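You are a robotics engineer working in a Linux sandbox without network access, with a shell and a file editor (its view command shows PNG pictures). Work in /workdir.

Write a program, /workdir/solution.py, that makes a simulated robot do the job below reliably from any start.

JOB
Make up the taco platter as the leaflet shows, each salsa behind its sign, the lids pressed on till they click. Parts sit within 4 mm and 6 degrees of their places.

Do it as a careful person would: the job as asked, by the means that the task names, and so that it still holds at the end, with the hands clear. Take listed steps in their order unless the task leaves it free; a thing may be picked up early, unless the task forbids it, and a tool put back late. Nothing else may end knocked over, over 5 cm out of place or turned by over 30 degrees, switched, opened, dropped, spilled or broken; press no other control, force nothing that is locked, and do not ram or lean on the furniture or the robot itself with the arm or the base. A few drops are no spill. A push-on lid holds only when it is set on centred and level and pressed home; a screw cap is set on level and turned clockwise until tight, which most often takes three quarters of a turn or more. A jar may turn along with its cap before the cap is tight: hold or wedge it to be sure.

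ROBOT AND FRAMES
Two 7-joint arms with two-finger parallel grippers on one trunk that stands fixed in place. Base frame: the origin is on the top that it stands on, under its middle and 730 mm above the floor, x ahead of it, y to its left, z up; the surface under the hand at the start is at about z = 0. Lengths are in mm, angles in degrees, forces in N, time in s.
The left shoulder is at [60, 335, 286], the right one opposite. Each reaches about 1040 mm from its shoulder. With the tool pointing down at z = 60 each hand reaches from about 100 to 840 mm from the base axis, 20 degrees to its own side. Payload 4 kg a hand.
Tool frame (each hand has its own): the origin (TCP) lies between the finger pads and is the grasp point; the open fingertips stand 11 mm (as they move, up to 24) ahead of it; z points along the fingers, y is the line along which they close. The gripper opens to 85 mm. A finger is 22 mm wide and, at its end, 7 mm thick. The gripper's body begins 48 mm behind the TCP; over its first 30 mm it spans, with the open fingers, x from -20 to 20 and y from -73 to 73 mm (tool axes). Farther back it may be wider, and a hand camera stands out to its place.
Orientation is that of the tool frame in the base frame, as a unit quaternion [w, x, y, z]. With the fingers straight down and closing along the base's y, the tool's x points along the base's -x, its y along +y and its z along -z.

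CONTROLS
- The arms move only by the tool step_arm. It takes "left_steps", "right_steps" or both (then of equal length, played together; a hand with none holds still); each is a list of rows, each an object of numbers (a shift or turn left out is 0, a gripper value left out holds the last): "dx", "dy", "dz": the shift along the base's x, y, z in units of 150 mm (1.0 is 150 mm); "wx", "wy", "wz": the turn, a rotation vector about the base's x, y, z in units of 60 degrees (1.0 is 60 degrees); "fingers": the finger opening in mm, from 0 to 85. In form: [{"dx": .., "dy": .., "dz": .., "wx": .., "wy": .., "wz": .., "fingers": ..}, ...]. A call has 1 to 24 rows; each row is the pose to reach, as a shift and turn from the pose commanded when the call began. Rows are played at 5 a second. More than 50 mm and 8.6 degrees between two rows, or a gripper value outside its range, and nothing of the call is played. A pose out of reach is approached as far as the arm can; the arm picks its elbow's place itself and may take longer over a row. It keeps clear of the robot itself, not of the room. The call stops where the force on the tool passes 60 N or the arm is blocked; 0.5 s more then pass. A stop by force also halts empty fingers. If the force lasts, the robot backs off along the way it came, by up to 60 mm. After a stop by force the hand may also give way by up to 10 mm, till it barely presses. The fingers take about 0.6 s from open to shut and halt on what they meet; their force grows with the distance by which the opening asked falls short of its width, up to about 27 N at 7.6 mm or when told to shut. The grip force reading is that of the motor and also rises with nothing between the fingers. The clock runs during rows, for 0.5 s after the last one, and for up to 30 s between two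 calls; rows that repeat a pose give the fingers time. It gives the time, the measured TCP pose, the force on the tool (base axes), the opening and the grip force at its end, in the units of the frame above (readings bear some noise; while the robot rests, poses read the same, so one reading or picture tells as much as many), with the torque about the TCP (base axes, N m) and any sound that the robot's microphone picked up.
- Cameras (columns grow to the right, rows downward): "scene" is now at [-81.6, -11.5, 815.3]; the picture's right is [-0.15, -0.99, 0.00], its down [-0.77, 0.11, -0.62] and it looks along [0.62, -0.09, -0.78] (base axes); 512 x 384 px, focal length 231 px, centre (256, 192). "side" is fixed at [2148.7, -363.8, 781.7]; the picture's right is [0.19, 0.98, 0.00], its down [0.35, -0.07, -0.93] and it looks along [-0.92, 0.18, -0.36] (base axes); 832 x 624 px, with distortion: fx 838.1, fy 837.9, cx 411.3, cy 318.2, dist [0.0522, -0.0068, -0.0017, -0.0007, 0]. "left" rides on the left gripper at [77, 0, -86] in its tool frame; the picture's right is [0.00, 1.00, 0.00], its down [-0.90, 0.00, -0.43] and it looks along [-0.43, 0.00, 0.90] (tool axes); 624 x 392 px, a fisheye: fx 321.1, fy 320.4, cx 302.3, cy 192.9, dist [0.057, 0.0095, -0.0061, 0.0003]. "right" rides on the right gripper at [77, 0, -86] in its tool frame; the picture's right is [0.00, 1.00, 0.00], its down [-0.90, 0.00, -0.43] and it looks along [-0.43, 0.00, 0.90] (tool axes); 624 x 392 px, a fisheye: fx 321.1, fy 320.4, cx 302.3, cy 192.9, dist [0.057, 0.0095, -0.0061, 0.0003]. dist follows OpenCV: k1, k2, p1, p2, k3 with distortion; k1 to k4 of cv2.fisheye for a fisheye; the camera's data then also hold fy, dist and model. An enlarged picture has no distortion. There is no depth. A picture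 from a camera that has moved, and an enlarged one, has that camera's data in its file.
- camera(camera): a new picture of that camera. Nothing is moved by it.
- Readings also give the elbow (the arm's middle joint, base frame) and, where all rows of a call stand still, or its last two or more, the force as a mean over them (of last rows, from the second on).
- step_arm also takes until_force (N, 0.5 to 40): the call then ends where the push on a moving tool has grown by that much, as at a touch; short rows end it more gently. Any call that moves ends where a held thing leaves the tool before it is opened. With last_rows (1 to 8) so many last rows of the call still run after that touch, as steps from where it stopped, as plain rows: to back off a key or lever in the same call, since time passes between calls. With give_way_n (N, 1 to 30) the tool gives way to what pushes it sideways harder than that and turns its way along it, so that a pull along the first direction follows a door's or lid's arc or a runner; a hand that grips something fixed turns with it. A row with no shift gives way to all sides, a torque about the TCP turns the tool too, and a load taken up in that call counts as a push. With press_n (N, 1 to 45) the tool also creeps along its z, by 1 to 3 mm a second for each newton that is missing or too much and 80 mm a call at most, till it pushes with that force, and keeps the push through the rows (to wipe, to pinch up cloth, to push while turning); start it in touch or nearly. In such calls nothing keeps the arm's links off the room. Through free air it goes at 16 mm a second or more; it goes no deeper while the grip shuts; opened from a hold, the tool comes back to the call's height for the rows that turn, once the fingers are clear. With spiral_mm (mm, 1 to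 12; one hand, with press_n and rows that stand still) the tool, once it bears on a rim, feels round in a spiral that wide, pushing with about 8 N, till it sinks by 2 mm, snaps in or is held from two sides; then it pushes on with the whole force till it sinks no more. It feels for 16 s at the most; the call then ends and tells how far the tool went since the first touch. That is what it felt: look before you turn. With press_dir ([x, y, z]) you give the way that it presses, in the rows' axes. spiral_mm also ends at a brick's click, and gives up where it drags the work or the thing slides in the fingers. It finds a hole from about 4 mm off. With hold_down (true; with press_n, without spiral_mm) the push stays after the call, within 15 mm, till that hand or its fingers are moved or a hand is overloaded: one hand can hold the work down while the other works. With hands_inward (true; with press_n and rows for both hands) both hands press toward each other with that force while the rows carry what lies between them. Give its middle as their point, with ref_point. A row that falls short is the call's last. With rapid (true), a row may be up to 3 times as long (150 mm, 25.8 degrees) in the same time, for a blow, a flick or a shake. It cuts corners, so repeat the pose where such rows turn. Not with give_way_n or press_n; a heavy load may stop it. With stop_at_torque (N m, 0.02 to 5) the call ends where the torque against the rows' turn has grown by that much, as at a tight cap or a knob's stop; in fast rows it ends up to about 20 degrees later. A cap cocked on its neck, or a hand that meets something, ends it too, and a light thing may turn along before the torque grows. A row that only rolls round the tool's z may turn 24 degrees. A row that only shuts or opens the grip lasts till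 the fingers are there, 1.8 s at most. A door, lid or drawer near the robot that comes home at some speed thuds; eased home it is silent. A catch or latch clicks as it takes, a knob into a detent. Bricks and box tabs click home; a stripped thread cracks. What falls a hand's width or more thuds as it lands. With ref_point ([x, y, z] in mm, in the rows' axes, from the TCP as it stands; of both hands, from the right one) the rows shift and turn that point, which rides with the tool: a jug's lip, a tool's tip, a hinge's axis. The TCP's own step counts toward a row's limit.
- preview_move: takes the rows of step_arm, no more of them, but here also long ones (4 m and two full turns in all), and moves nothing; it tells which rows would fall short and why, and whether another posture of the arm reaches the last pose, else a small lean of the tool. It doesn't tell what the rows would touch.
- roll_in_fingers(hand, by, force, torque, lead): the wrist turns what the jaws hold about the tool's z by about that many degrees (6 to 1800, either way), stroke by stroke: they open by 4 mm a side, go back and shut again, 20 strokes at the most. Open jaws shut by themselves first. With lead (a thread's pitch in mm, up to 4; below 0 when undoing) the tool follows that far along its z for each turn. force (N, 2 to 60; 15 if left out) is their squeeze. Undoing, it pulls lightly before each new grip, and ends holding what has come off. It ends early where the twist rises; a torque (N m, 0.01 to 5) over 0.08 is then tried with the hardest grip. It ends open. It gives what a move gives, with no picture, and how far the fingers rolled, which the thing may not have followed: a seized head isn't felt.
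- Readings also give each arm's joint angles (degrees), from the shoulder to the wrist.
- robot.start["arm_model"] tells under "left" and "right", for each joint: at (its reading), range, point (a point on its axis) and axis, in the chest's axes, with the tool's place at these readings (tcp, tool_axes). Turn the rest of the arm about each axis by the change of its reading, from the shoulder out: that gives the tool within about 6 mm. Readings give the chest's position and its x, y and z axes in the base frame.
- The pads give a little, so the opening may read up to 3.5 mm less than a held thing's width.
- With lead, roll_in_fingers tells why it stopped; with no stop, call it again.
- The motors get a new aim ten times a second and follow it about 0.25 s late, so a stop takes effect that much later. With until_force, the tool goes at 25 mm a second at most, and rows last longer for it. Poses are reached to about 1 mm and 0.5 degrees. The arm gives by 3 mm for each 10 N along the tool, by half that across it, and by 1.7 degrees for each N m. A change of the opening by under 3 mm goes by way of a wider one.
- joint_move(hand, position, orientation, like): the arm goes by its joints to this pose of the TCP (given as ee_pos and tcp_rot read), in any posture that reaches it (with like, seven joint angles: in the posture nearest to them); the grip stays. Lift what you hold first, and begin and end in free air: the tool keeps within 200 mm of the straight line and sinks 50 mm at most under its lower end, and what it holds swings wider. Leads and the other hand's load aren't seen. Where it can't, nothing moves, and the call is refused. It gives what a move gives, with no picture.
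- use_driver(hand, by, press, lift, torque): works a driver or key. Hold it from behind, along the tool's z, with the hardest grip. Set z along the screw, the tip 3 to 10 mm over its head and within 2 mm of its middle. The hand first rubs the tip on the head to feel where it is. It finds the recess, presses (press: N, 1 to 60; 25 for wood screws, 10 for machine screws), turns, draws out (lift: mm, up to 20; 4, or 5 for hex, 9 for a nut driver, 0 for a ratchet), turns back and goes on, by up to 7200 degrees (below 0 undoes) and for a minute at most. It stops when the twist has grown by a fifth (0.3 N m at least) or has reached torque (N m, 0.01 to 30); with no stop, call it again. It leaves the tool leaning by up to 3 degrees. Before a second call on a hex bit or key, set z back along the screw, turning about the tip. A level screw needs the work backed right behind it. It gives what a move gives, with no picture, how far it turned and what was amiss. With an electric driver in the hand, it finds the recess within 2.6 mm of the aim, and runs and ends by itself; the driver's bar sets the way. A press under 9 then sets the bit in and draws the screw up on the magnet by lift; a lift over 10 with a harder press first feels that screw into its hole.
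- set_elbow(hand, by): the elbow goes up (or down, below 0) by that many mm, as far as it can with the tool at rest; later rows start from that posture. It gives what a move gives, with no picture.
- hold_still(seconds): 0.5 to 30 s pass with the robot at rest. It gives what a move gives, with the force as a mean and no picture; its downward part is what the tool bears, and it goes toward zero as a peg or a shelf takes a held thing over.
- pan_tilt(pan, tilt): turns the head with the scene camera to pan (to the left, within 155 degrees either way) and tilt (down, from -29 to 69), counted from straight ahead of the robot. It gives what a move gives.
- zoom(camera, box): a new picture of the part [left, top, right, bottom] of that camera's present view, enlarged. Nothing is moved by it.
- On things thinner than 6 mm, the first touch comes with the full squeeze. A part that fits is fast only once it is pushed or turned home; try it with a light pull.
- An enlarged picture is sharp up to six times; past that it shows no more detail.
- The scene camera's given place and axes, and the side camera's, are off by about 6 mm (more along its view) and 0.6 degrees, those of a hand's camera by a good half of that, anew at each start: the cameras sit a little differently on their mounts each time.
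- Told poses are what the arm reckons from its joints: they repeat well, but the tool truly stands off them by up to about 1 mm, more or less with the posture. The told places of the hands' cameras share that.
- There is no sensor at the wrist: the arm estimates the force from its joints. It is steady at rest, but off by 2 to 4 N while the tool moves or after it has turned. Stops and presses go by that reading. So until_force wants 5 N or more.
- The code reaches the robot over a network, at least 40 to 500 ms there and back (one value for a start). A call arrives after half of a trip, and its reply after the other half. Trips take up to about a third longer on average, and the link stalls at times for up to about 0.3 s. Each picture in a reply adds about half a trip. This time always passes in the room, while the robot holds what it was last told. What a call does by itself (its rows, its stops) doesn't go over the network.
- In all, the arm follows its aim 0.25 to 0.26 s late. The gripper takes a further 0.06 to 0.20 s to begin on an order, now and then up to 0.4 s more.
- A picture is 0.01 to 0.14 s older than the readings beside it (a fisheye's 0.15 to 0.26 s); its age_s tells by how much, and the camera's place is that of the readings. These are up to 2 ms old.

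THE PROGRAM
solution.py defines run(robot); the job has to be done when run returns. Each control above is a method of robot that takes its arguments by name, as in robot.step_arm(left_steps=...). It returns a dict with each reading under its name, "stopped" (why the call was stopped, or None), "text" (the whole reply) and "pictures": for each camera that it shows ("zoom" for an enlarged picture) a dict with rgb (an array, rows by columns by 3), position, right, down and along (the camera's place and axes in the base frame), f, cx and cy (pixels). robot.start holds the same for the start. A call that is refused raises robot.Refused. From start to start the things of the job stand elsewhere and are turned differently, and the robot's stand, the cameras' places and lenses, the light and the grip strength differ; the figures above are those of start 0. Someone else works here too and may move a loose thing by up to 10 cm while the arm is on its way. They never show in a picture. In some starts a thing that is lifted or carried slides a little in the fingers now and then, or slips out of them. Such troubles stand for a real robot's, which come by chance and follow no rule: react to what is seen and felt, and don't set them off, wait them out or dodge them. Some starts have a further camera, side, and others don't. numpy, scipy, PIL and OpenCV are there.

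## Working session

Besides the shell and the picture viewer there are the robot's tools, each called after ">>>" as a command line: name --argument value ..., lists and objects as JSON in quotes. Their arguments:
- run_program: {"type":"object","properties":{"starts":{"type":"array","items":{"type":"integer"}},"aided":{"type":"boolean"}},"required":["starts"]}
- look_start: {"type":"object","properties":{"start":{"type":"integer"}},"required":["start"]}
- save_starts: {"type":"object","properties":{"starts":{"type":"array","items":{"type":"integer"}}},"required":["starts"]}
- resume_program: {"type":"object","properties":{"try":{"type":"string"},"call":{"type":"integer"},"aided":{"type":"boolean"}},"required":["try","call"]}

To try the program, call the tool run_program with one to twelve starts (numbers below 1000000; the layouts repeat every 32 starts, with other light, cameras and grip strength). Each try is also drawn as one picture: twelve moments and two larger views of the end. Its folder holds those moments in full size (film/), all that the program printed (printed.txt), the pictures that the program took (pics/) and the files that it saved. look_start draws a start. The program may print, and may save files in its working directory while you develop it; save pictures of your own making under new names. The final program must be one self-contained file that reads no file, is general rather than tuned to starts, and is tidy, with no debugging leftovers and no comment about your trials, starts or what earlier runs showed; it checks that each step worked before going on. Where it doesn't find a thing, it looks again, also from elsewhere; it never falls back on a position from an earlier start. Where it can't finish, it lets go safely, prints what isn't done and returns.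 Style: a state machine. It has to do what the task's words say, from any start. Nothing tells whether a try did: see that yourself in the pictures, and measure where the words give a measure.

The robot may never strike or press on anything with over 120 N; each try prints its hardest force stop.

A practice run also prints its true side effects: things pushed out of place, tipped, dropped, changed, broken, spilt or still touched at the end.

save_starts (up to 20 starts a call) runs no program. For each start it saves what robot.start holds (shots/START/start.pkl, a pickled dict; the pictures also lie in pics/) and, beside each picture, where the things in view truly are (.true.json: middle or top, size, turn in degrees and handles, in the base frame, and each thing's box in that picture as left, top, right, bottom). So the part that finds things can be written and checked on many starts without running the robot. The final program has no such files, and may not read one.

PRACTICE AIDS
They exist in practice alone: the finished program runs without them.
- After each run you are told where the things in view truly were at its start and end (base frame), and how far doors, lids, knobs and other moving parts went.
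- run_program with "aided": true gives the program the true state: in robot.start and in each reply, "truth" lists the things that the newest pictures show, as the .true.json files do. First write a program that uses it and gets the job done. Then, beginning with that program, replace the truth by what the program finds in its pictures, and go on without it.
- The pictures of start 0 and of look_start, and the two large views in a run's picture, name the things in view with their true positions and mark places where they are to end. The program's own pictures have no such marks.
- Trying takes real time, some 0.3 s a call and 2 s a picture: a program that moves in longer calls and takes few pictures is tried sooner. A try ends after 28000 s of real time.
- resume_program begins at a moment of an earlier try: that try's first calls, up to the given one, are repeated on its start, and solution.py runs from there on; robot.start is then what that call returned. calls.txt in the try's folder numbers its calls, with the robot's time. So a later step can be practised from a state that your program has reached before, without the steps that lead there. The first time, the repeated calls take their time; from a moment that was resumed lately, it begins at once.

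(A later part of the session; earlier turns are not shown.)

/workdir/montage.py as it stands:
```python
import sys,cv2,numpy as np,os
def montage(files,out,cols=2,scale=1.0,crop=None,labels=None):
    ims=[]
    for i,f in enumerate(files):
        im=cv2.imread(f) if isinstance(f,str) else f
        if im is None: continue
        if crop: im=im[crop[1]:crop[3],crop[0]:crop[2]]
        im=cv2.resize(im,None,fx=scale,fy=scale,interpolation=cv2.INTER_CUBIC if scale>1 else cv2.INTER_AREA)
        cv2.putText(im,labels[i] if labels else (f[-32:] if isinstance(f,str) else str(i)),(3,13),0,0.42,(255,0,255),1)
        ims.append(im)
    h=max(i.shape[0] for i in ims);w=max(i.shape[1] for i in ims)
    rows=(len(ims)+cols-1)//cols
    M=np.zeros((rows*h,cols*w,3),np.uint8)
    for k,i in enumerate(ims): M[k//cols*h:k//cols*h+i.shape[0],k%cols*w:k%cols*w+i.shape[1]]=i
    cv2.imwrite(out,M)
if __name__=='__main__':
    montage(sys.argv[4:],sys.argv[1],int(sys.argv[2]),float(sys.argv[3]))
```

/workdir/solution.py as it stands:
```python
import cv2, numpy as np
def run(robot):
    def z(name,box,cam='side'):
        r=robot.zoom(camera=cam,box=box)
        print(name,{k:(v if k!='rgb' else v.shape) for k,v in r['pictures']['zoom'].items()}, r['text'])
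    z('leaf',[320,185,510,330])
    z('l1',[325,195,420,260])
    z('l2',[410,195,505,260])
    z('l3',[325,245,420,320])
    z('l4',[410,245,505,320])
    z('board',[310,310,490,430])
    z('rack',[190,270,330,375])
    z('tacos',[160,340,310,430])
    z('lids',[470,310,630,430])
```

View /workdir/view/a.png

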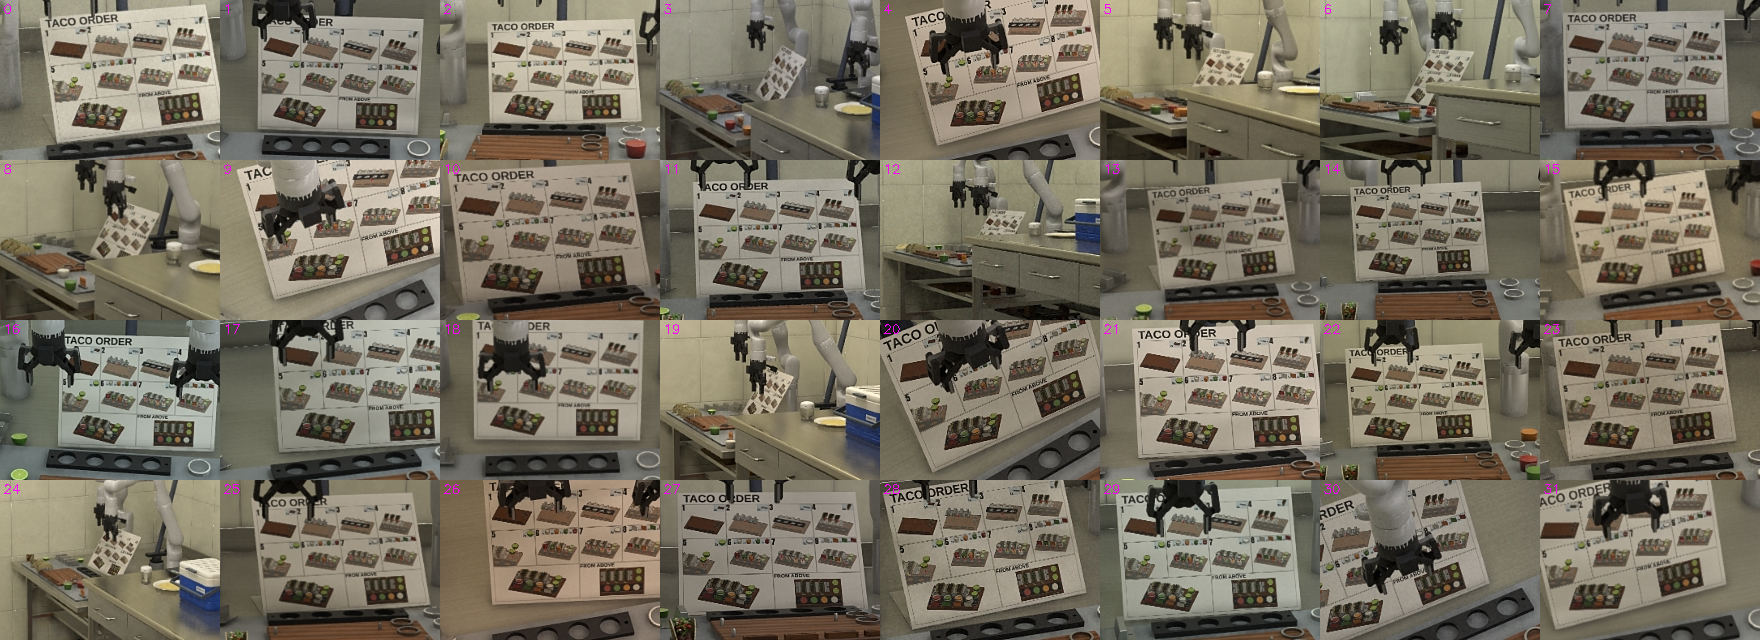

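View /workdir/view/b.png

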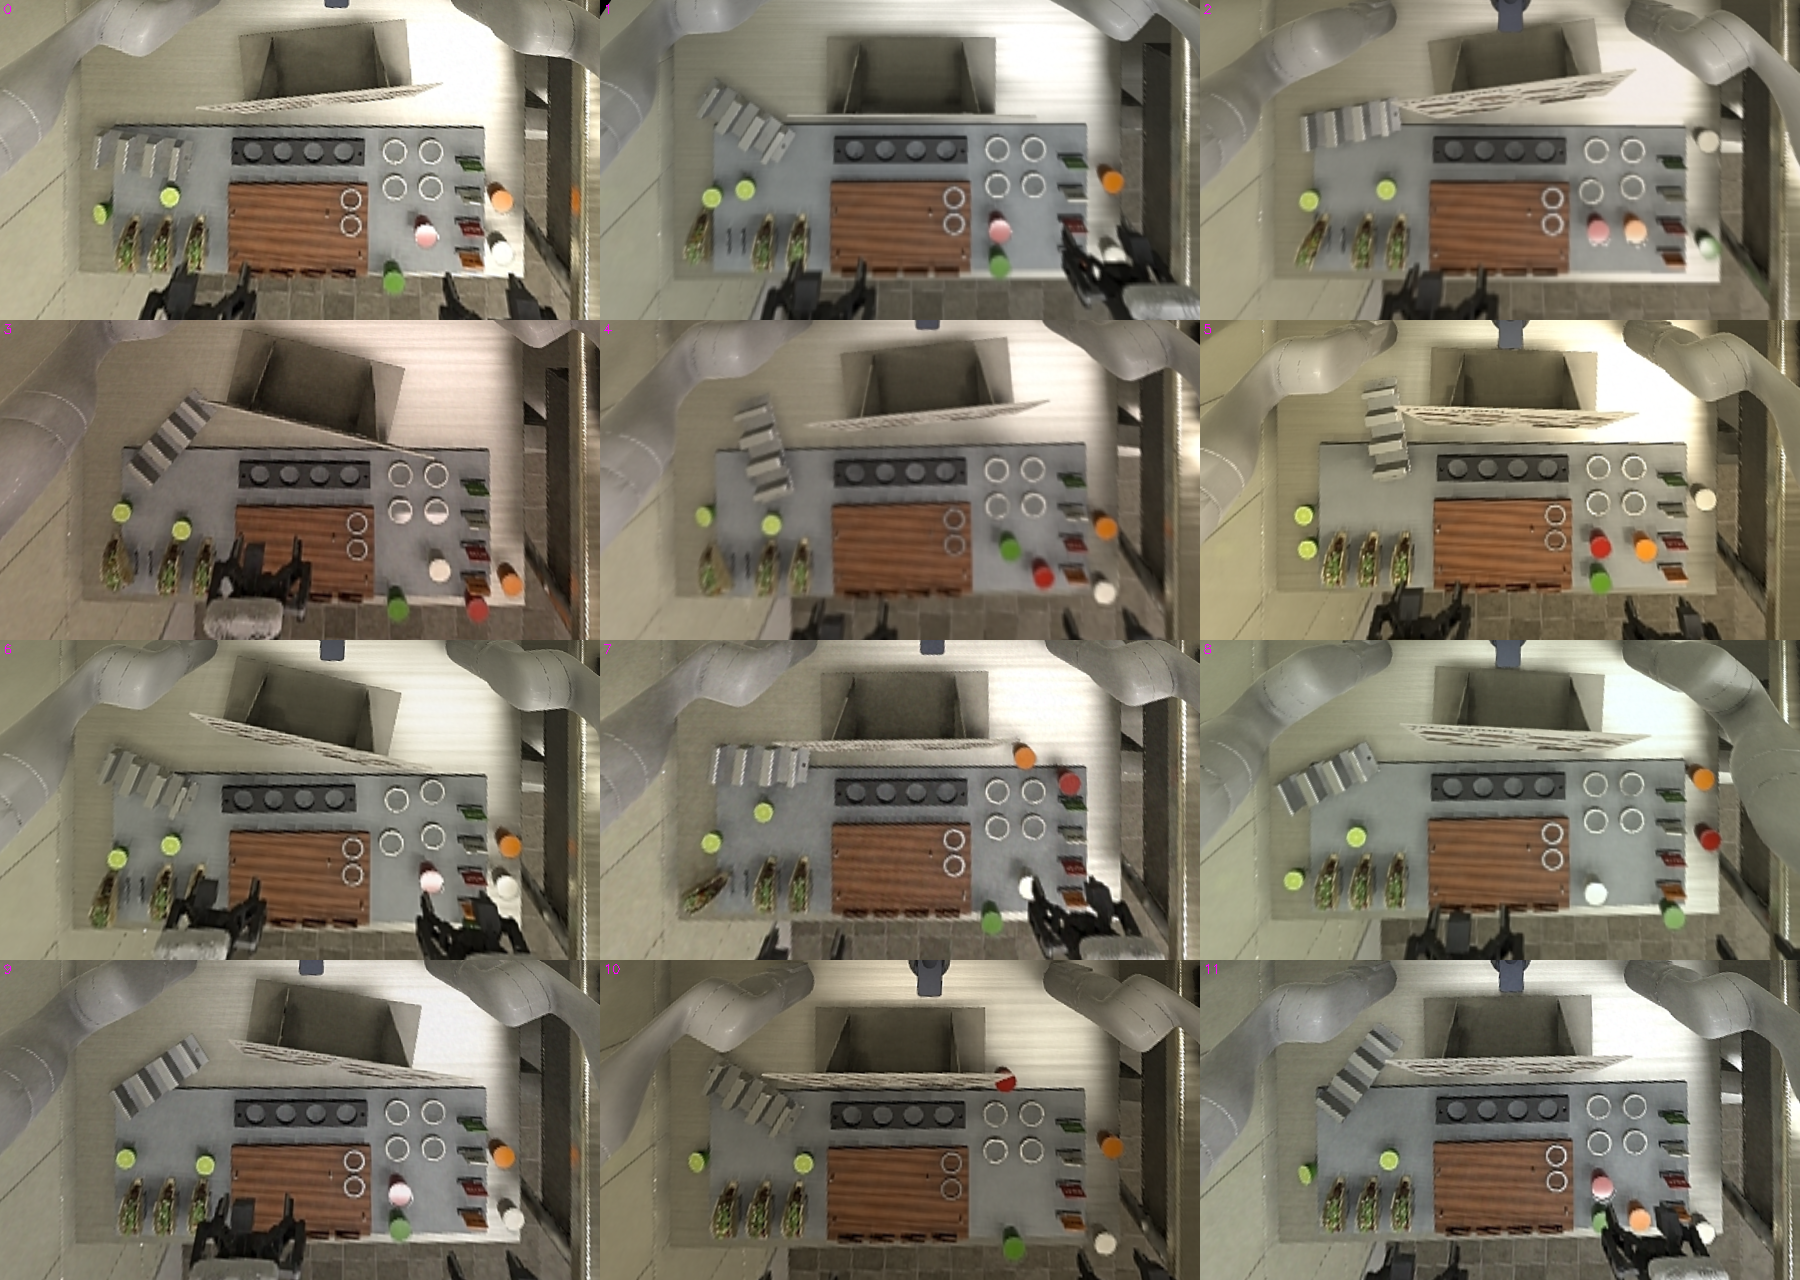

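```bash
cd /workdir; cat > probe_lib.py <<'E'
import cv2, numpy as np, time, pickle, os, sys
from scipy.spatial.transform import Rotation as Rot
def q2R(q): return Rot.from_quat([q[1],q[2],q[3],q[0]]).as_matrix()
def R2q(R):
    q=Rot.from_matrix(R).as_quat(); return [float(q[3]),float(q[0]),float(q[1]),float(q[2])]
def down(yaw,tilt=0):
    # tool x along azimuth yaw; tilt leans the fingers toward that azimuth
    return Rot.from_euler('z',yaw,degrees=True).as_matrix()@Rot.from_euler('y',-tilt,degrees=True).as_matrix()@np.diag([1.,-1,-1])
class P:
    def __init__(s,robot): s.r=robot; s.last=dict(robot.start); s.log=[]
    def pose(s,h): return np.array(s.last[h+'_ee_pos']),q2R(s.last[h+'_tcp_rot'])
    def call(s,name,**k):
        t=time.time(); r=getattr(s.r,name)(**k)
        s.last.update({a:b for a,b in r.items()})
        s.log.append((name,k,{a:b for a,b in r.items() if a not in('pictures','scene','left','right','side','zoom')}))
        s.dt=time.time()-t
        return r
    def move(s,h,p,R=None,f=None,step=45,ang=8,hold=0,turn=None,**kw):
        p0,R0=s.pose(h); R=R0 if R is None else R
        d=np.array(p,float)-p0; w=Rot.from_matrix(R@R0.T).as_rotvec(degrees=True)
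        if turn is not None: w=np.array(turn,float)
        n=max(1,int(np.ceil(max(np.linalg.norm(d)/step,np.linalg.norm(w)/ang))))
        done=0
        while done<n:
            m=min(24-hold,n-done); rows=[]
            for i in range(1,m+1):
                a=i/n; row=dict(zip(('dx','dy','dz','wx','wy','wz'),map(float,np.r_[d*a/150,w*a/60])))
                if f is not None: row['fingers']=f
                rows.append(row)
            done+=m
            if done==n: rows+=[rows[-1]]*hold
            r=s.call('step_arm',**{h+'_steps':rows},**kw)
            if r['stopped']: print('STOP',r['stopped']); break
        return r
    def save(s): pickle.dump(s.log,open('log.pkl','wb'))
E
cat probe_lib.py > solution.py; cat >> solution.py <<'E'
def run(robot):
    print(os.getcwd(), os.path.exists('/workdir/devlib.py'), [a for a in dir(robot) if not a.startswith('_')])
    a=P(robot)
    r=a.move('right',[520,-200,300],turn=[0,0,-90]); print(a.dt,r['text'],r.keys(),list(r['pictures']))
    r=a.move('right',[520,-200,300],turn=[0,0,-90]); print(a.dt,r['text'],r.keys(),list(r['pictures']))
    r=a.call('camera',camera='right'); print(a.dt,r['text'],r.keys(),list(r['pictures']))
    r=a.call('zoom',camera='right',box=[150,50,450,300]); print(a.dt,r['text'],r.keys(),{k:(v if k!='rgb' else v.shape) for k,v in r['pictures']['zoom'].items()})
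    r=a.call('zoom',camera='right',box=[0,0,200,200]); print(a.dt,r['text'],r.keys(),{k:(v if k!='rgb' else v.shape) for k,v in r['pictures']['zoom'].items()})
    r=a.call('zoom',camera='right',box=[0,0,624,392]); print(a.dt,r['text'],r.keys(),{k:(v if k!='rgb' else v.shape) for k,v in r['pictures']['zoom'].items()})
    r=a.call('hold_still',seconds=0.5); print(a.dt,r['text'],r.keys(),list(r['pictures']))
    r=a.call('preview_move',right_steps=[dict(dx=2.5,dz=-1.5)]); print(a.dt,r['text'],r.keys(),list(r['pictures']))
    a.save()
E
```

```text
(no output)
```

>>> run_program --starts '[1]'

```text
start 1: the program ran to its end; ended at 8 s after 8 calls; force stops 0; side effects: none; picture: runs/004_start1/film.png
truly, at the start (base frame, mm): serving board middle [665.0, -25.0, 28.0], turned 90.0 degrees; steel taco rack middle [410.0, -405.0, 27.0], turned 58.0 degrees; black salsa rail middle [480.0, -25.0, 19.0], turned 90.0 degrees; beef taco middle [697.0, -506.0, 26.0], turned -92.0 degrees; beef taco middle [705.0, -345.0, 38.0], turned 90.0 degrees; beef taco middle [705.0, -265.0, 38.0], turned 90.0 degrees; lime half middle [584.0, -473.0, 24.0], turned -76.0 degrees; lime half middle [565.0, -394.0, 24.0], turned 83.0 degrees; red salsa cup middle [655.0, 210.0, 33.0], turned 90.0 degrees; red salsa sign middle [650.0, 390.0, 34.0], turned 90.0 degrees; green salsa cup middle [740.0, 210.0, 33.0], turned 90.0 degrees; green salsa sign middle [500.0, 390.0, 34.0], turned 90.0 degrees; orange salsa cup middle [549.0, 484.0, 21.0], turned 176.0 degrees; orange salsa sign middle [725.0, 390.0, 34.0], turned 90.0 degrees; white salsa cup middle [731.0, 489.0, 21.0], turned 133.0 degrees; white salsa sign middle [575.0, 390.0, 34.0], turned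 90.0 degrees
truly, at the end (base frame, mm): serving board middle [665.0, -25.0, 28.0], turned 90.0 degrees; steel taco rack middle [410.0, -405.0, 27.0], turned 58.0 degrees; black salsa rail middle [480.0, -25.0, 19.0], turned 90.0 degrees; beef taco middle [697.0, -506.0, 26.0], turned -92.0 degrees; beef taco middle [705.0, -345.0, 38.0], turned 90.0 degrees; beef taco middle [705.0, -265.0, 38.0], turned 90.0 degrees; lime half middle [584.0, -473.0, 24.0], turned -76.0 degrees; lime half middle [565.0, -394.0, 24.0], turned 83.0 degrees; red salsa cup middle [655.0, 210.0, 33.0], turned 90.0 degrees; red salsa sign middle [650.0, 390.0, 34.0], turned 90.0 degrees; green salsa cup middle [740.0, 210.0, 33.0], turned 90.0 degrees; green salsa sign middle [500.0, 390.0, 34.0], turned 90.0 degrees; orange salsa cup middle [549.0, 484.0, 21.0], turned 176.0 degrees; orange salsa sign middle [725.0, 390.0, 34.0], turned 90.0 degrees; white salsa cup middle [731.0, 489.0, 21.0], turned 133.0 degrees; white salsa sign middle [575.0, 390.0, 34.0], turned 90.0 degrees
array([-9.020e-01,  8.000e-04,  4.319e-01]), 'along': array([-0.4319, -0.0032, -0.902 ]), 'f': 590.6, 'cx': 317.2, 'cy': 352.2, 'age_s': 0.2, 'rgb': (624, 624, 3)}
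1.3719382286071777 1.71 times; it has an f, cx and cy of its own dict_keys(['stopped', 'text', '1.71 times; it has an f, cx and cy of its own', 'pictures']) {'position': array([ 597.3, -200.1,  386.3]), 'right': array([ 0.0011, -1.    ,  0.0032]), 'down': array([-9.020e-01,  4.000e-04,  4.318e-01]), 'along': array([-0.4318, -0.0034, -0.902 ]), 'f': 550.6, 'cx': 804.3, 'cy': 561.0, 'age_s': 0.21, 'rgb': (624, 624, 3)}
1.5064947605133057 0.62 times; it has an f, cx and cy of its own dict_keys(['stopped', 'text', '0.62 times; it has an f, cx and cy of its own', 'pictures']) {'position': array([ 597.3, -200.1,  386.4]), 'right': array([ 0.0015, -1.    ,  0.0031]), 'down': array([-0.902 ,  0.    ,  0.4318]), 'along': array([-0.4318, -0.0035, -0.902 ]), 'f': 198.4, 'cx': 293.2, 'cy': 307.4, 'age_s': 0.207, 'rgb': (624, 624, 3)}
1.0791816711425781 t: 7.5
left_ee_pos: [449.7, 306.0, 272.5]
left_tcp_rot: [0.0, 0.0, 1.0, 0.0]
left_wrist_force: [-0.1, 0.9, -0.1]
left_mean force: [-0.35, 1.02, -0.23]
left_ft_torque: [-0.14, -0.04, -0.01]
left_width: 85.3
left_finger_force: 0.1
left_joint angles: [-46.7, 36.4, -83.0, 96.2, 36.7, 80.8, 138.6]
left_elbow: [219.9, 516.0, 628.0]
right_ee_pos: [520.1, -200.2, 299.8]
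right_tcp_rot: [0.001, 1.0, 0.001, -0.001]
right_wrist_force: [-6.3, -0.7, -0.5]
right_mean force: [-6.54, -0.67, 0.14]
right_ft_torque: [0.17, -1.11, 0.84]
right_width: 85.3
right_finger_force: 0.0
right_joint angles: [17.6, 23.8, 3.1, 77.4, -1.2, 79.0, -14.5]
right_elbow: [224.1, -284.1, 671.0]
chest position: [0.0, -0.1, 285.8]
chest axes: [[1.0, 0.0, 0.0], [0.0, 1.0, 0.0], [0.0, 0.0, 1.0]]
head pan, tilt: [0.1, 47.7] dict_keys(['stopped', 'text', 't', 'left_ee_pos', 'left_tcp_rot', 'left_wrist_force', 'left_mean force', 'left_ft_torque', 'left_width', 'left_finger_force', 'left_joint angles', 'left_elbow', 'right_ee_pos', 'right_tcp_rot', 'right_wrist_force', 'right_mean force', 'right_ft_torque', 'right_width', 'right_finger_force', 'right_joint angles', 'right_elbow', 'chest position', 'chest axes', 'head pan, tilt', 'pictures']) []
0.5166752338409424 right hand would fall short: row 1 (row 1: joint 4 at its end (1 is at the shoulder); short by 154.0 mm and 0.0 degrees; no clear posture reaches the last pose from here) dict_keys(['stopped', 'text', 'right hand would fall short', 'pictures']) []
```

```bash
cd /workdir; cut -c1-400 runs/004_start1/printed.txt | head -60; ls runs/004_start1 runs/004_start1/pics; cat runs/004_start1/calls.txt; python montage.py view/a.png 3 1 runs/004_start1/pics/00[2-6]_{right,zoom}.png
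```

```text
/workdir/runs/004_start1 True ['Refused', 'start']
2.2069921493530273 t: 3.0
left_ee_pos: [449.7, 306.0, 272.5]
left_tcp_rot: [0.0, 0.0, 1.0, 0.0]
left_wrist_force: [-1.1, 0.7, -0.5]
left_ft_torque: [-0.13, -0.17, 0.01]
left_width: 85.3
left_finger_force: 0.1
left_joint angles: [-46.7, 36.4, -83.0, 96.2, 36.7, 80.8, 138.6]
left_elbow: [219.9, 516.0, 628.0]
right_ee_pos: [519.6, -199.8, 300.0]
right_tcp_rot: [0.0, 0.708, 0.707, 0.001]
right_wrist_force: [-4.2, 0.7, 0.2]
right_ft_torque: [0.01, -0.81, 0.52]
right_width: 85.3
right_finger_force: 0.1
right_joint angles: [5.9, 24.6, -15.3, 77.3, 6.4, 78.8, 68.8]
right_elbow: [233.9, -318.1, 669.0]
right joints allow a turn about the tool's z of: [300.0, -150.0]
chest position: [0.0, -0.1, 285.8]
chest axes: [[1.0, 0.0, 0.0], [0.0, 1.0, 0.0], [0.0, 0.0, 1.0]]
head pan, tilt: [0.1, 47.7] dict_keys(['stopped', 'text', 't', 'left_ee_pos', 'left_tcp_rot', 'left_wrist_force', 'left_ft_torque', 'left_width', 'left_finger_force', 'left_joint angles', 'left_elbow', 'right_ee_pos', 'right_tcp_rot', 'right_wrist_force', 'right_ft_torque', 'right_width', 'right_finger_force', 'right_joint angles', 'right_elbow', "right joints allow a turn about the tool's z of", 
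3.3282508850097656 t: 6.0
left_ee_pos: [449.7, 306.0, 272.5]
left_tcp_rot: [0.0, 0.0, 1.0, 0.0]
left_wrist_force: [-0.3, 1.0, -0.9]
left_ft_torque: [-0.15, -0.06, 0.01]
left_width: 85.3
left_finger_force: 0.1
left_joint angles: [-46.7, 36.4, -83.0, 96.2, 36.7, 80.8, 138.6]
left_elbow: [219.9, 516.0, 628.0]
right_ee_pos: [520.3, -199.9, 300.0]
right_tcp_rot: [0.001, 1.0, 0.001, -0.001]
right_wrist_force: [-5.5, 0.1, 0.6]
right_ft_torque: [0.08, -0.97, 0.82]
right_width: 85.3
right_finger_force: 0.0
right_joint angles: [17.7, 23.9, 3.1, 77.3, -1.2, 79.0, -14.5]
right_elbow: [224.1, -283.0, 671.1]
right joints allow a turn about the tool's z of: [210.0, -240.0]
chest position: [0.0, -0.1, 285.8]
chest axes: [[1.0, 0.0, 0.0], [0.0, 1.0, 0.0], [0.0, 0.0, 1.0]]
head pan, tilt: [0.1, 47.7] dict_keys(['stopped', 'text', 't', 'left_ee_pos', 'left_tcp_rot', 'left_wrist_force', 'left_ft_torque', 'left_width', 'left_finger_force', 'left_joint angles', 'left_elbow', 'right_ee_pos', 'right_tcp_rot', 'right_wrist_force', 'right_ft_torque', 'right_width', 'right_finger_force', 'right_joint angles', 'right_elbow', "right joints allow a turn about the tool's z of", 
2.1148717403411865 taken dict_keys(['stopped', 'text', 'taken', 'pictures']) ['right']
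1.201310157775879 1.84 times; it has an f, cx and cy of its own dict_keys(['stopped', 'text', '1.84 times; it has an f, cx and cy of its own', 'pictures']) {'position': array([ 597.3, -200.1,  386.3]), 'right': array([ 6.0e-04, -1.0e+00,  3.2e-03]), 'down': array([-9.020e-01,  8.000e-04,  4.319e-01]), 'along': array([-0.4319, -0.0032, -0.902 ]), 'f': 590.6, 'cx': 317.2, 'cy': 352.2, 'age_s': 0.2, 
1.3719382286071777 1.71 times; it has an f, cx and cy of its own dict_keys(['stopped', 'text', '1.71 times; it has an f, cx and cy of its own', 'pictures']) {'position': array([ 597.3, -200.1,  386.3]), 'right': array([ 0.0011, -1.    ,  0.0032]), 'down': array([-9.020e-01,  4.000e-04,  4.318e-01]), 'along': array([-0.4318, -0.0034, -0.902 ]), 'f': 550.6, 'cx': 804.3, 'cy': 561.0, 'age_s': 0.21, '
1.5064947605133057 0.62 times; it has an f, cx and cy of its own dict_keys(['stopped', 'text', '0.62 times; it has an f, cx and cy of its own', 'pictures']) {'position': array([ 597.3, -200.1,  386.4]), 'right': array([ 0.0015, -1.    ,  0.0031]), 'down': array([-0.902 ,  0.    ,  0.4318]), 'along': array([-0.4318, -0.0035, -0.902 ]), 'f': 198.4, 'cx': 293.2, 'cy': 307.4, 'age_s': 0.207, 'rgb': (6
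1.0791816711425781 t: 7.5
left_ee_pos: [449.7, 306.0, 272.5]
left_tcp_rot: [0.0, 0.0, 1.0, 0.0]
left_wrist_force: [-0.1, 0.9, -0.1]
left_mean force: [-0.35, 1.02, -0.23]
left_ft_torque: [-0.14, -0.04, -0.01]
left_width: 85.3
left_finger_force: 0.1
left_joint angles: [-46.7, 36.4, -83.0, 96.2, 36.7, 80.8, 138.6]
left_elbow: [219.9, 516.0, 628.0]
right_ee_pos: [520.1, -200.2, 299.8]
right_tcp_rot: [0.001, 1.0, 0.001, -0.001]
right_wrist_force: [-6.3, -0.7, -0.5]
runs/004_start1:
calls.txt
film
film.png
log.pkl
pics
printed.txt
solution.py

runs/004_start1/pics:
000_left.json
000_left.png
000_right.json
000_right.png
000_scene.json
000_scene.png
000_side.json
000_side.png
004_right.json
004_right.png
005_zoom.json
005_zoom.png
006_zoom.json
006_zoom.png
007_zoom.json
007_zoom.png
1 3.0 s step_arm
2 6.0 s step_arm
3 6.0 s camera
4 6.2 s zoom
5 6.3 s zoom
6 6.4 s zoom
7 7.5 s hold_still
8 7.6 s preview_move
```

View /workdir/view/a.png

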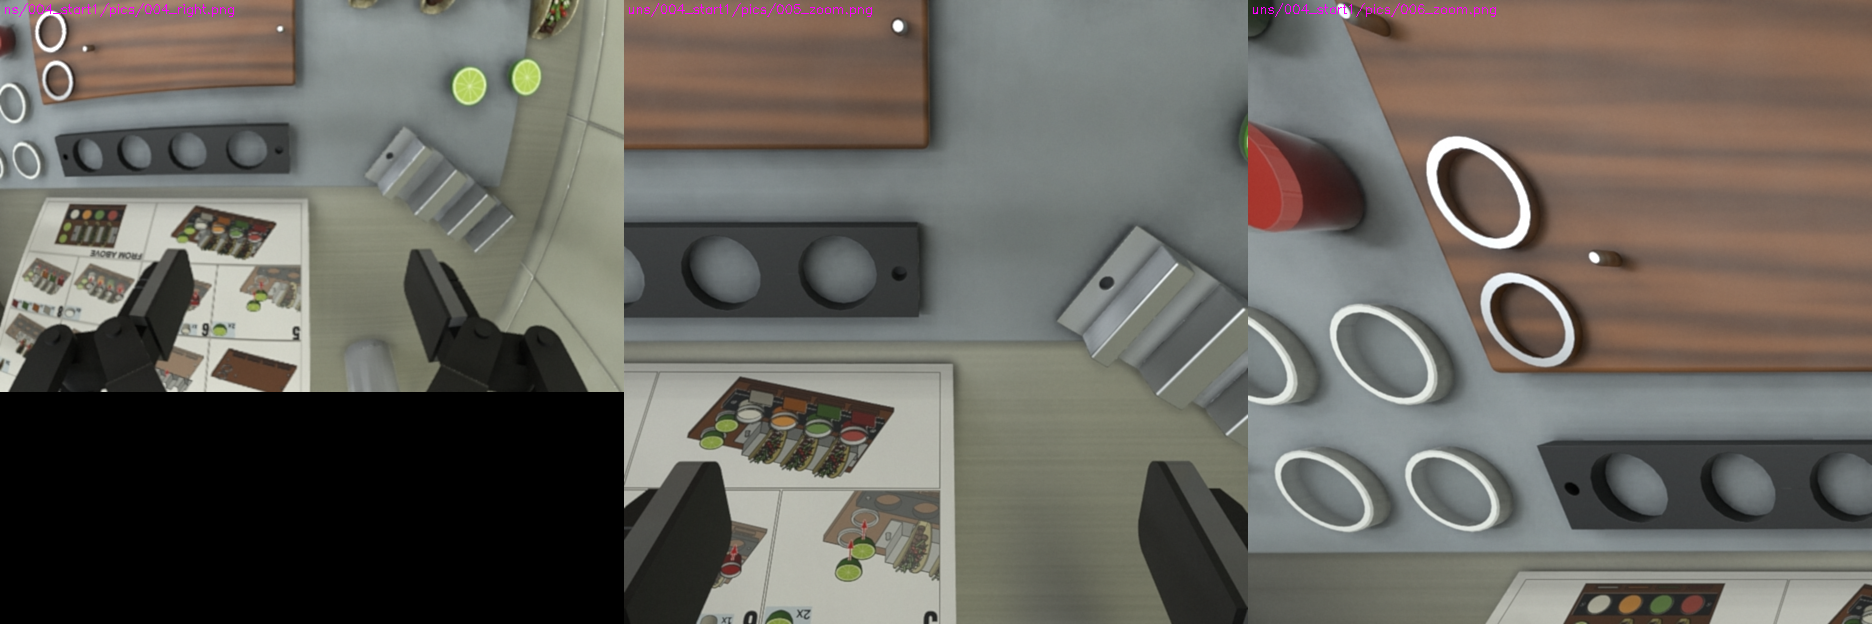

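```bash
cd /workdir; cat >> probe_lib.py <<'E'
CAM=np.array([77.,0,-86]); CAX=np.array([[0,1,0],[-.902,0,-.4319],[-.4319,0,.902]])
def fish(c):
    r=np.hypot(c[0],c[1])+1e-9; t=np.arctan2(r,c[2]); td=t*(1+.057*t*t)
    return np.array([302.3+321*c[0]/r*td,192.9+321*c[1]/r*td])
def shot(a,h,T,rad):
    p,R=a.pose(h); c=CAX@(R.T@(np.array(T)-p)-CAM); uv=fish(c); s=321*rad/np.linalg.norm(c)
    box=[max(0,uv[0]-s),max(0,uv[1]-s),min(624,uv[0]+s),min(392,uv[1]+s)]
    return a.call('zoom',camera=h,box=[int(round(b)) for b in box])
def goto(a,h,p,yaw,tilt=0,f=None):
    p0,R0=a.pose(h); y0=np.degrees(np.arctan2(R0[1,1],R0[0,1]))+90
    if y0>200: y0-=360
    while abs(yaw-y0)>120:
        y0+=np.sign(yaw-y0)*100; a.move(h,p0,down(y0))
    return a.move(h,p,down(yaw,tilt),f=f,hold=2)
def view(a,h,T,d,yaw,tilt,rad,up=10):
    R=down(yaw,tilt); ax=CAX[2]*np.cos(np.radians(up))-CAX[1]*np.sin(np.radians(up))
    p=np.array(T)-R@(CAM+ax*d)
    r=goto(a,h,p,yaw,tilt)
    print(h,np.round(p),np.round(r[h+'_ee_pos']),r[h+'_joint angles'],r[h+'_elbow'],r[h+'_wrist_force'])
    return shot(a,h,T,rad)
E
cat probe_lib.py > solution.py; cat >> solution.py <<'E'
def run(robot):
    a=P(robot)
    goto(a,'left',[450,420,330],180)
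    B=np.array([565,-25,28.])
    h='right'
    for yaw,tilt in ((180,0),(90,0),(0,0),(0,20),(-90,0)):
        view(a,h,B+[0,-20,0],330,yaw,tilt,170)
        shot(a,h,B+[-50,110,0],70); shot(a,h,B+[95,-70,0],70); shot(a,h,B+[0,-150,0],70)
    for yaw,tilt in ((-90,0),(0,15),(90,0),(170,0)):
        view(a,h,B+[40,-280,10],240,yaw,tilt,75)
        shot(a,h,B+[-97,-270,8],32)
    for yaw,tilt in ((170,0),(90,0),(0,0)):
        view(a,h,[380,-350,28],300,yaw,tilt,130)
        shot(a,h,[380,-260,28],55)
    view(a,h,[380,-25,26],330,0,0,170); shot(a,h,[380,-140,26],55); shot(a,h,[380,90,26],55)
    goto(a,h,[450,-330,330],0)
    h='left'
    for yaw,tilt in ((180,0),(90,0),(0,0),(0,25),(-90,0)):
        view(a,h,B+[-60,300,0],280,yaw,tilt,140)
        shot(a,h,B+[-90,320,-5],40); shot(a,h,B+[-10,235,5],42); shot(a,h,B+[-15,415,5],42)
    for yaw,tilt in ((-90,0),(0,0),(0,25),(90,0),(170,0)):
        view(a,h,B+[40,60,0],240,yaw,tilt,110)
        shot(a,h,B+[95,110,5],42); shot(a,h,B+[47,150,5],20)
    a.save()
E
```

```text
(no output)
```

>>> run_program --starts '[29]'

```text
start 29: the program crashed; ended at 39 s after 38 calls; force stops 0; side effects: none; picture: runs/005_start29/film.png
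truly, at the start (base frame, mm): serving board middle [565.0, -25.0, 28.0], turned 90.0 degrees; steel taco rack middle [380.0, -350.0, 28.0], turned 90.0 degrees; black salsa rail middle [380.0, -25.0, 19.0], turned 90.0 degrees; beef taco middle [631.0, -546.0, 16.0], turned -59.0 degrees; beef taco middle [605.0, -345.0, 38.0], turned 90.0 degrees; beef taco middle [605.0, -265.0, 38.0], turned 90.0 degrees; lime half middle [501.0, -505.0, 12.0], turned 14.0 degrees; lime half middle [493.0, -240.0, 24.0], turned -96.0 degrees; red salsa cup middle [555.0, 210.0, 33.0], turned 90.0 degrees; red salsa sign middle [550.0, 390.0, 34.0], turned 90.0 degrees; green salsa cup middle [648.0, 251.0, 33.0], turned 141.0 degrees; green salsa sign middle [400.0, 390.0, 34.0], turned 90.0 degrees; orange salsa cup middle [555.0, 298.0, 33.0], turned 90.0 degrees; orange salsa sign middle [625.0, 390.0, 34.0], turned 90.0 degrees; white salsa cup middle [695.0, 456.0, 27.0], turned -69.0 degrees; white salsa sign middle [475.0, 390.0, 34.0], turned 90.0 degrees
truly, at the end (base frame, mm): serving board middle [565.0, -25.0, 28.0], turned 90.0 degrees; steel taco rack middle [380.0, -350.0, 28.0], turned 90.0 degrees; black salsa rail middle [380.0, -25.0, 19.0], turned 90.0 degrees; beef taco middle [631.0, -546.0, 16.0], turned -59.0 degrees; beef taco middle [605.0, -345.0, 38.0], turned 90.0 degrees; beef taco middle [605.0, -265.0, 38.0], turned 90.0 degrees; lime half middle [501.0, -505.0, 12.0], turned 14.0 degrees; lime half middle [493.0, -240.0, 24.0], turned -96.0 degrees; red salsa cup middle [555.0, 210.0, 33.0], turned 90.0 degrees; red salsa sign middle [550.0, 390.0, 34.0], turned 90.0 degrees; green salsa cup middle [648.0, 251.0, 33.0], turned 141.0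 degrees; green salsa sign middle [400.0, 390.0, 34.0], turned 90.0 degrees; orange salsa cup middle [555.0, 298.0, 33.0], turned 90.0 degrees; orange salsa sign middle [625.0, 390.0, 34.0], turned 90.0 degrees; white salsa cup middle [695.0, 456.0, 27.0], turned -69.0 degrees; white salsa sign middle [475.0, 390.0, 34.0], turned 90.0 degrees
right [553. -45. 260.] [553. -45. 260.] [15.3, 41.7, -32.5, 59.9, 21.1, 83.7, 136.8] [329.1, -263.1, 602.0] [-1.2, -0.5, -1.5]
right [565. -33. 260.] [565. -34. 259.] [24.6, 41.4, -12.8, 55.7, 8.3, 83.7, 55.0] [313.9, -220.0, 602.9] [0.1, -1.0, -0.4]
right [577. -45. 260.] [576. -44. 260.] [31.9, 41.4, 6.8, 54.4, -4.2, 84.7, -26.7] [300.1, -186.9, 600.9] [-1.0, -1.1, 1.0]
right [497. -45. 250.] [497. -45. 251.] [48.7, 21.1, 11.6, 95.0, 10.4, 48.6, -43.7] [164.9, -219.2, 677.8] [-0.4, -1.9, 0.0]
right [565. -57. 260.] [565. -57. 259.] [41.2, 40.3, 28.3, 59.9, -18.1, 84.0, -107.1] [270.0, -153.9, 604.9] [1.5, 0.4, -0.1]
right [ 605. -292.  183.] [ 605. -293.  184.] [19.0, 39.3, 27.7, 76.5, -18.5, 68.6, -80.0] [316.1, -247.8, 610.1] [0.4, -1.4, -0.3]
right [ 555. -305.  175.] [ 555. -304.  175.] [6.7, 23.7, 4.5, 105.1, -1.5, 36.1, -1.7] [229.1, -315.1, 670.9] [0.2, -0.5, 1.1]
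right [ 605. -318.  183.] [ 606. -318.  183.] [-9.7, 39.5, -19.5, 75.3, 12.9, 67.4, 79.3] [320.8, -380.0, 611.9] [-0.8, -0.1, -1.7]
right [ 617. -307.  183.] [ 617. -308.  183.] [-16.9, 45.0, -38.5, 71.8, 27.6, 72.3, 148.6] [340.0, -421.9, 586.1] [-0.3, -0.2, -1.8]
Traceback (most recent call last):
  File "solution.py", line 66, in run
    shot(a,h,B+[-97,-270,8],32)
    ~~~~^^^^^^^^^^^^^^^^^^^^^^^
  File "solution.py", line 43, in shot
    return a.call('zoom',camera=h,box=[int(round(b)) for b in box])
           ~~~~~~^^^^^^^^^^^^^^^^^^^^^^^^^^^^^^^^^^^^^^^^^^^^^^^^^^
  File "solution.py", line 13, in call
    t=time.time(); r=getattr(s.r,name)(**k)
                     ~~~~~~~~~~~~~~~~~^^^^^
Refused: -12 is not a number from 0 to 392
```

```bash
cd /workdir; sed -i "s/    return a.call('zoom',camera=h,box=\[int/    if box[2]-box[0]<20 or box[3]-box[1]<20: return None\n    return a.call('zoom',camera=h,box=[int/" probe_lib.py solution.py
```

```text
(no output)
```

>>> run_program --starts '[29]'

```text
start 29: the program ran to its end; ended at 96 s after 97 calls; force stops 0; side effects: none; picture: runs/006_start29/film.png
truly, at the start (base frame, mm): serving board middle [565.0, -25.0, 28.0], turned 90.0 degrees; steel taco rack middle [380.0, -350.0, 28.0], turned 90.0 degrees; black salsa rail middle [380.0, -25.0, 19.0], turned 90.0 degrees; beef taco middle [631.0, -546.0, 16.0], turned -59.0 degrees; beef taco middle [605.0, -345.0, 38.0], turned 90.0 degrees; beef taco middle [605.0, -265.0, 38.0], turned 90.0 degrees; lime half middle [501.0, -505.0, 12.0], turned 14.0 degrees; lime half middle [493.0, -240.0, 24.0], turned -96.0 degrees; red salsa cup middle [555.0, 210.0, 33.0], turned 90.0 degrees; red salsa sign middle [550.0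, 390.0, 34.0], turned 90.0 degrees; green salsa cup middle [648.0, 251.0, 33.0], turned 141.0 degrees; green salsa sign middle [400.0, 390.0, 34.0], turned 90.0 degrees; orange salsa cup middle [555.0, 298.0, 33.0], turned 90.0 degrees; orange salsa sign middle [625.0, 390.0, 34.0], turned 90.0 degrees; white salsa cup middle [695.0, 456.0, 27.0], turned -69.0 degrees; white salsa sign middle [475.0, 390.0, 34.0], turned 90.0 degrees
truly, at the end (base frame, mm): serving board middle [565.0, -25.0, 28.0], turned 90.0 degrees; steel taco rack middle [380.0, -350.0, 28.0], turned 90.0 degrees; black salsa rail middle [380.0, -25.0, 19.0], turned 90.0 degrees; beef taco middle [631.0, -546.0, 16.0], turned -59.0 degrees; beef taco middle [605.0, -345.0, 38.0], turned 90.0 degrees; beef taco middle [605.0, -265.0, 38.0], turned 90.0 degrees; lime half middle [501.0, -505.0, 12.0], turned 14.0 degrees; lime half middle [493.0, -240.0, 24.0], turned -96.0 degrees; red salsa cup middle [555.0, 210.0, 33.0], turned 90.0 degrees; red salsa sign middle [550.0, 390.0, 34.0], turned 90.0 degrees; green salsa cup middle [648.0, 251.0, 33.0], turned 141.0 degrees; green salsa sign middle [400.0, 390.0, 34.0], turned 90.0 degrees; orange salsa cup middle [555.0, 298.0, 33.0], turned 90.0 degrees; orange salsa sign middle [625.0, 390.0, 34.0], turned 90.0 degrees; white salsa cup middle [695.0, 456.0, 27.0], turned -69.0 degrees; white salsa sign middle [475.0, 390.0, 34.0], turned 90.0 degrees
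 [48.9, 21.2, 11.6, 95.1, 10.6, 48.7, -44.1] [165.2, -218.1, 678.0] [-0.2, -2.0, -0.1]
right [565. -57. 260.] [566. -57. 259.] [41.3, 40.3, 28.3, 59.8, -18.0, 84.0, -107.2] [270.0, -154.0, 605.0] [0.3, -0.5, -0.5]
right [ 605. -292.  183.] [ 604. -292.  184.] [19.0, 39.4, 27.7, 76.3, -18.4, 68.9, -80.3] [317.0, -248.0, 609.0] [0.6, -1.4, -0.5]
right [ 555. -305.  175.] [ 556. -305.  176.] [6.7, 23.9, 4.5, 104.7, -1.5, 36.6, -1.6] [229.9, -316.0, 670.1] [0.4, -0.4, 1.4]
right [ 605. -318.  183.] [ 605. -317.  183.] [-9.1, 39.5, -19.1, 75.2, 13.2, 67.7, 78.9] [322.1, -377.9, 611.9] [0.2, -0.5, -1.5]
right [ 617. -307.  183.] [ 617. -308.  183.] [-17.2, 44.9, -38.6, 72.1, 27.4, 71.9, 148.8] [338.9, -422.8, 586.8] [-0.3, -0.1, -2.0]
right [ 376. -349.  231.] [ 376. -349.  231.] [-45.5, 11.2, -48.4, 113.4, 9.8, 59.5, 162.3] [109.1, -390.0, 700.0] [0.9, 0.4, -1.2]
right [ 380. -346.  231.] [ 380. -347.  231.] [-33.4, 9.4, -34.1, 113.3, 5.8, 59.0, 86.8] [111.1, -370.9, 702.0] [-0.8, -0.4, 0.4]
right [ 384. -350.  231.] [ 384. -350.  231.] [-22.0, 8.7, -20.7, 112.9, 3.5, 59.1, -0.4] [115.1, -358.1, 701.9] [0.2, -0.8, 0.2]
right [392. -25. 258.] [391. -24. 258.] [21.3, 25.2, -31.7, 87.6, 13.5, 71.2, -55.0] [226.0, -272.0, 668.1] [-0.5, -1.2, 1.2]
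left [507. 275. 212.] [506. 274. 211.] [-26.3, 34.4, -53.3, 92.7, 29.3, 67.9, 146.5] [266.0, 441.1, 635.9] [-0.3, -0.2, 0.9]
left [505. 273. 212.] [505. 274. 212.] [-28.0, 79.1, -118.7, 93.2, 76.3, 117.3, 175.1] [416.9, 535.8, 370.8] [2.8, -1.1, -2.1]
left [503. 275. 212.] [503. 273. 212.] [-27.9, 79.0, -118.7, 93.4, 76.1, 117.2, 175.3] [416.9, 535.8, 370.8] [3.1, -0.5, -2.1]
left [426. 275. 194.] [503. 273. 212.] [-27.9, 79.1, -118.7, 93.6, 76.0, 117.3, 175.6] [416.9, 535.8, 370.8] [2.1, -0.4, -2.1]
left [505. 277. 212.] [505. 277. 211.] [-35.1, 49.2, -80.1, 92.5, 48.9, 81.0, 39.8] [311.0, 520.1, 565.0] [-3.1, 2.3, 3.5]
left [605.  48. 173.] [604.  47. 174.] [5.0, 62.2, -66.9, 56.4, 54.4, 88.4, 35.1] [429.0, 306.9, 487.0] [-2.2, 0.7, 4.5]
left [592.  35. 173.] [593.  35. 174.] [8.8, 56.2, -52.4, 58.7, 41.8, 81.5, -52.0] [404.0, 285.1, 523.9] [-3.2, 1.3, 4.0]
left [532.  35. 154.] [532.  35. 154.] [13.9, 38.6, -41.8, 99.6, 62.3, 48.8, -88.4] [313.0, 274.9, 617.0] [-3.1, 2.2, 3.6]
left [605.  22. 173.] [605.  23. 173.] [16.9, 53.4, -32.7, 53.6, 26.2, 79.0, -133.0] [383.0, 239.0, 540.1] [-2.1, 2.6, 2.8]
left [617.  33. 173.] [617.  32. 173.] [48.2, 57.9, 57.1, 53.7, -45.5, 86.8, -175.6] [305.9, 68.1, 505.1] [-1.3, 0.0, 0.9]
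```

```bash
cd /workdir; ls runs/006_start29/pics/*zoom.png | wc -l; python - <<'E'
from montage import *
import glob
f=sorted(glob.glob('runs/006_start29/pics/*zoom.png'))
montage(f,'view/a.png',10,0.3,labels=[x[-12:-9] for x in f])
E
```

```text
71
```

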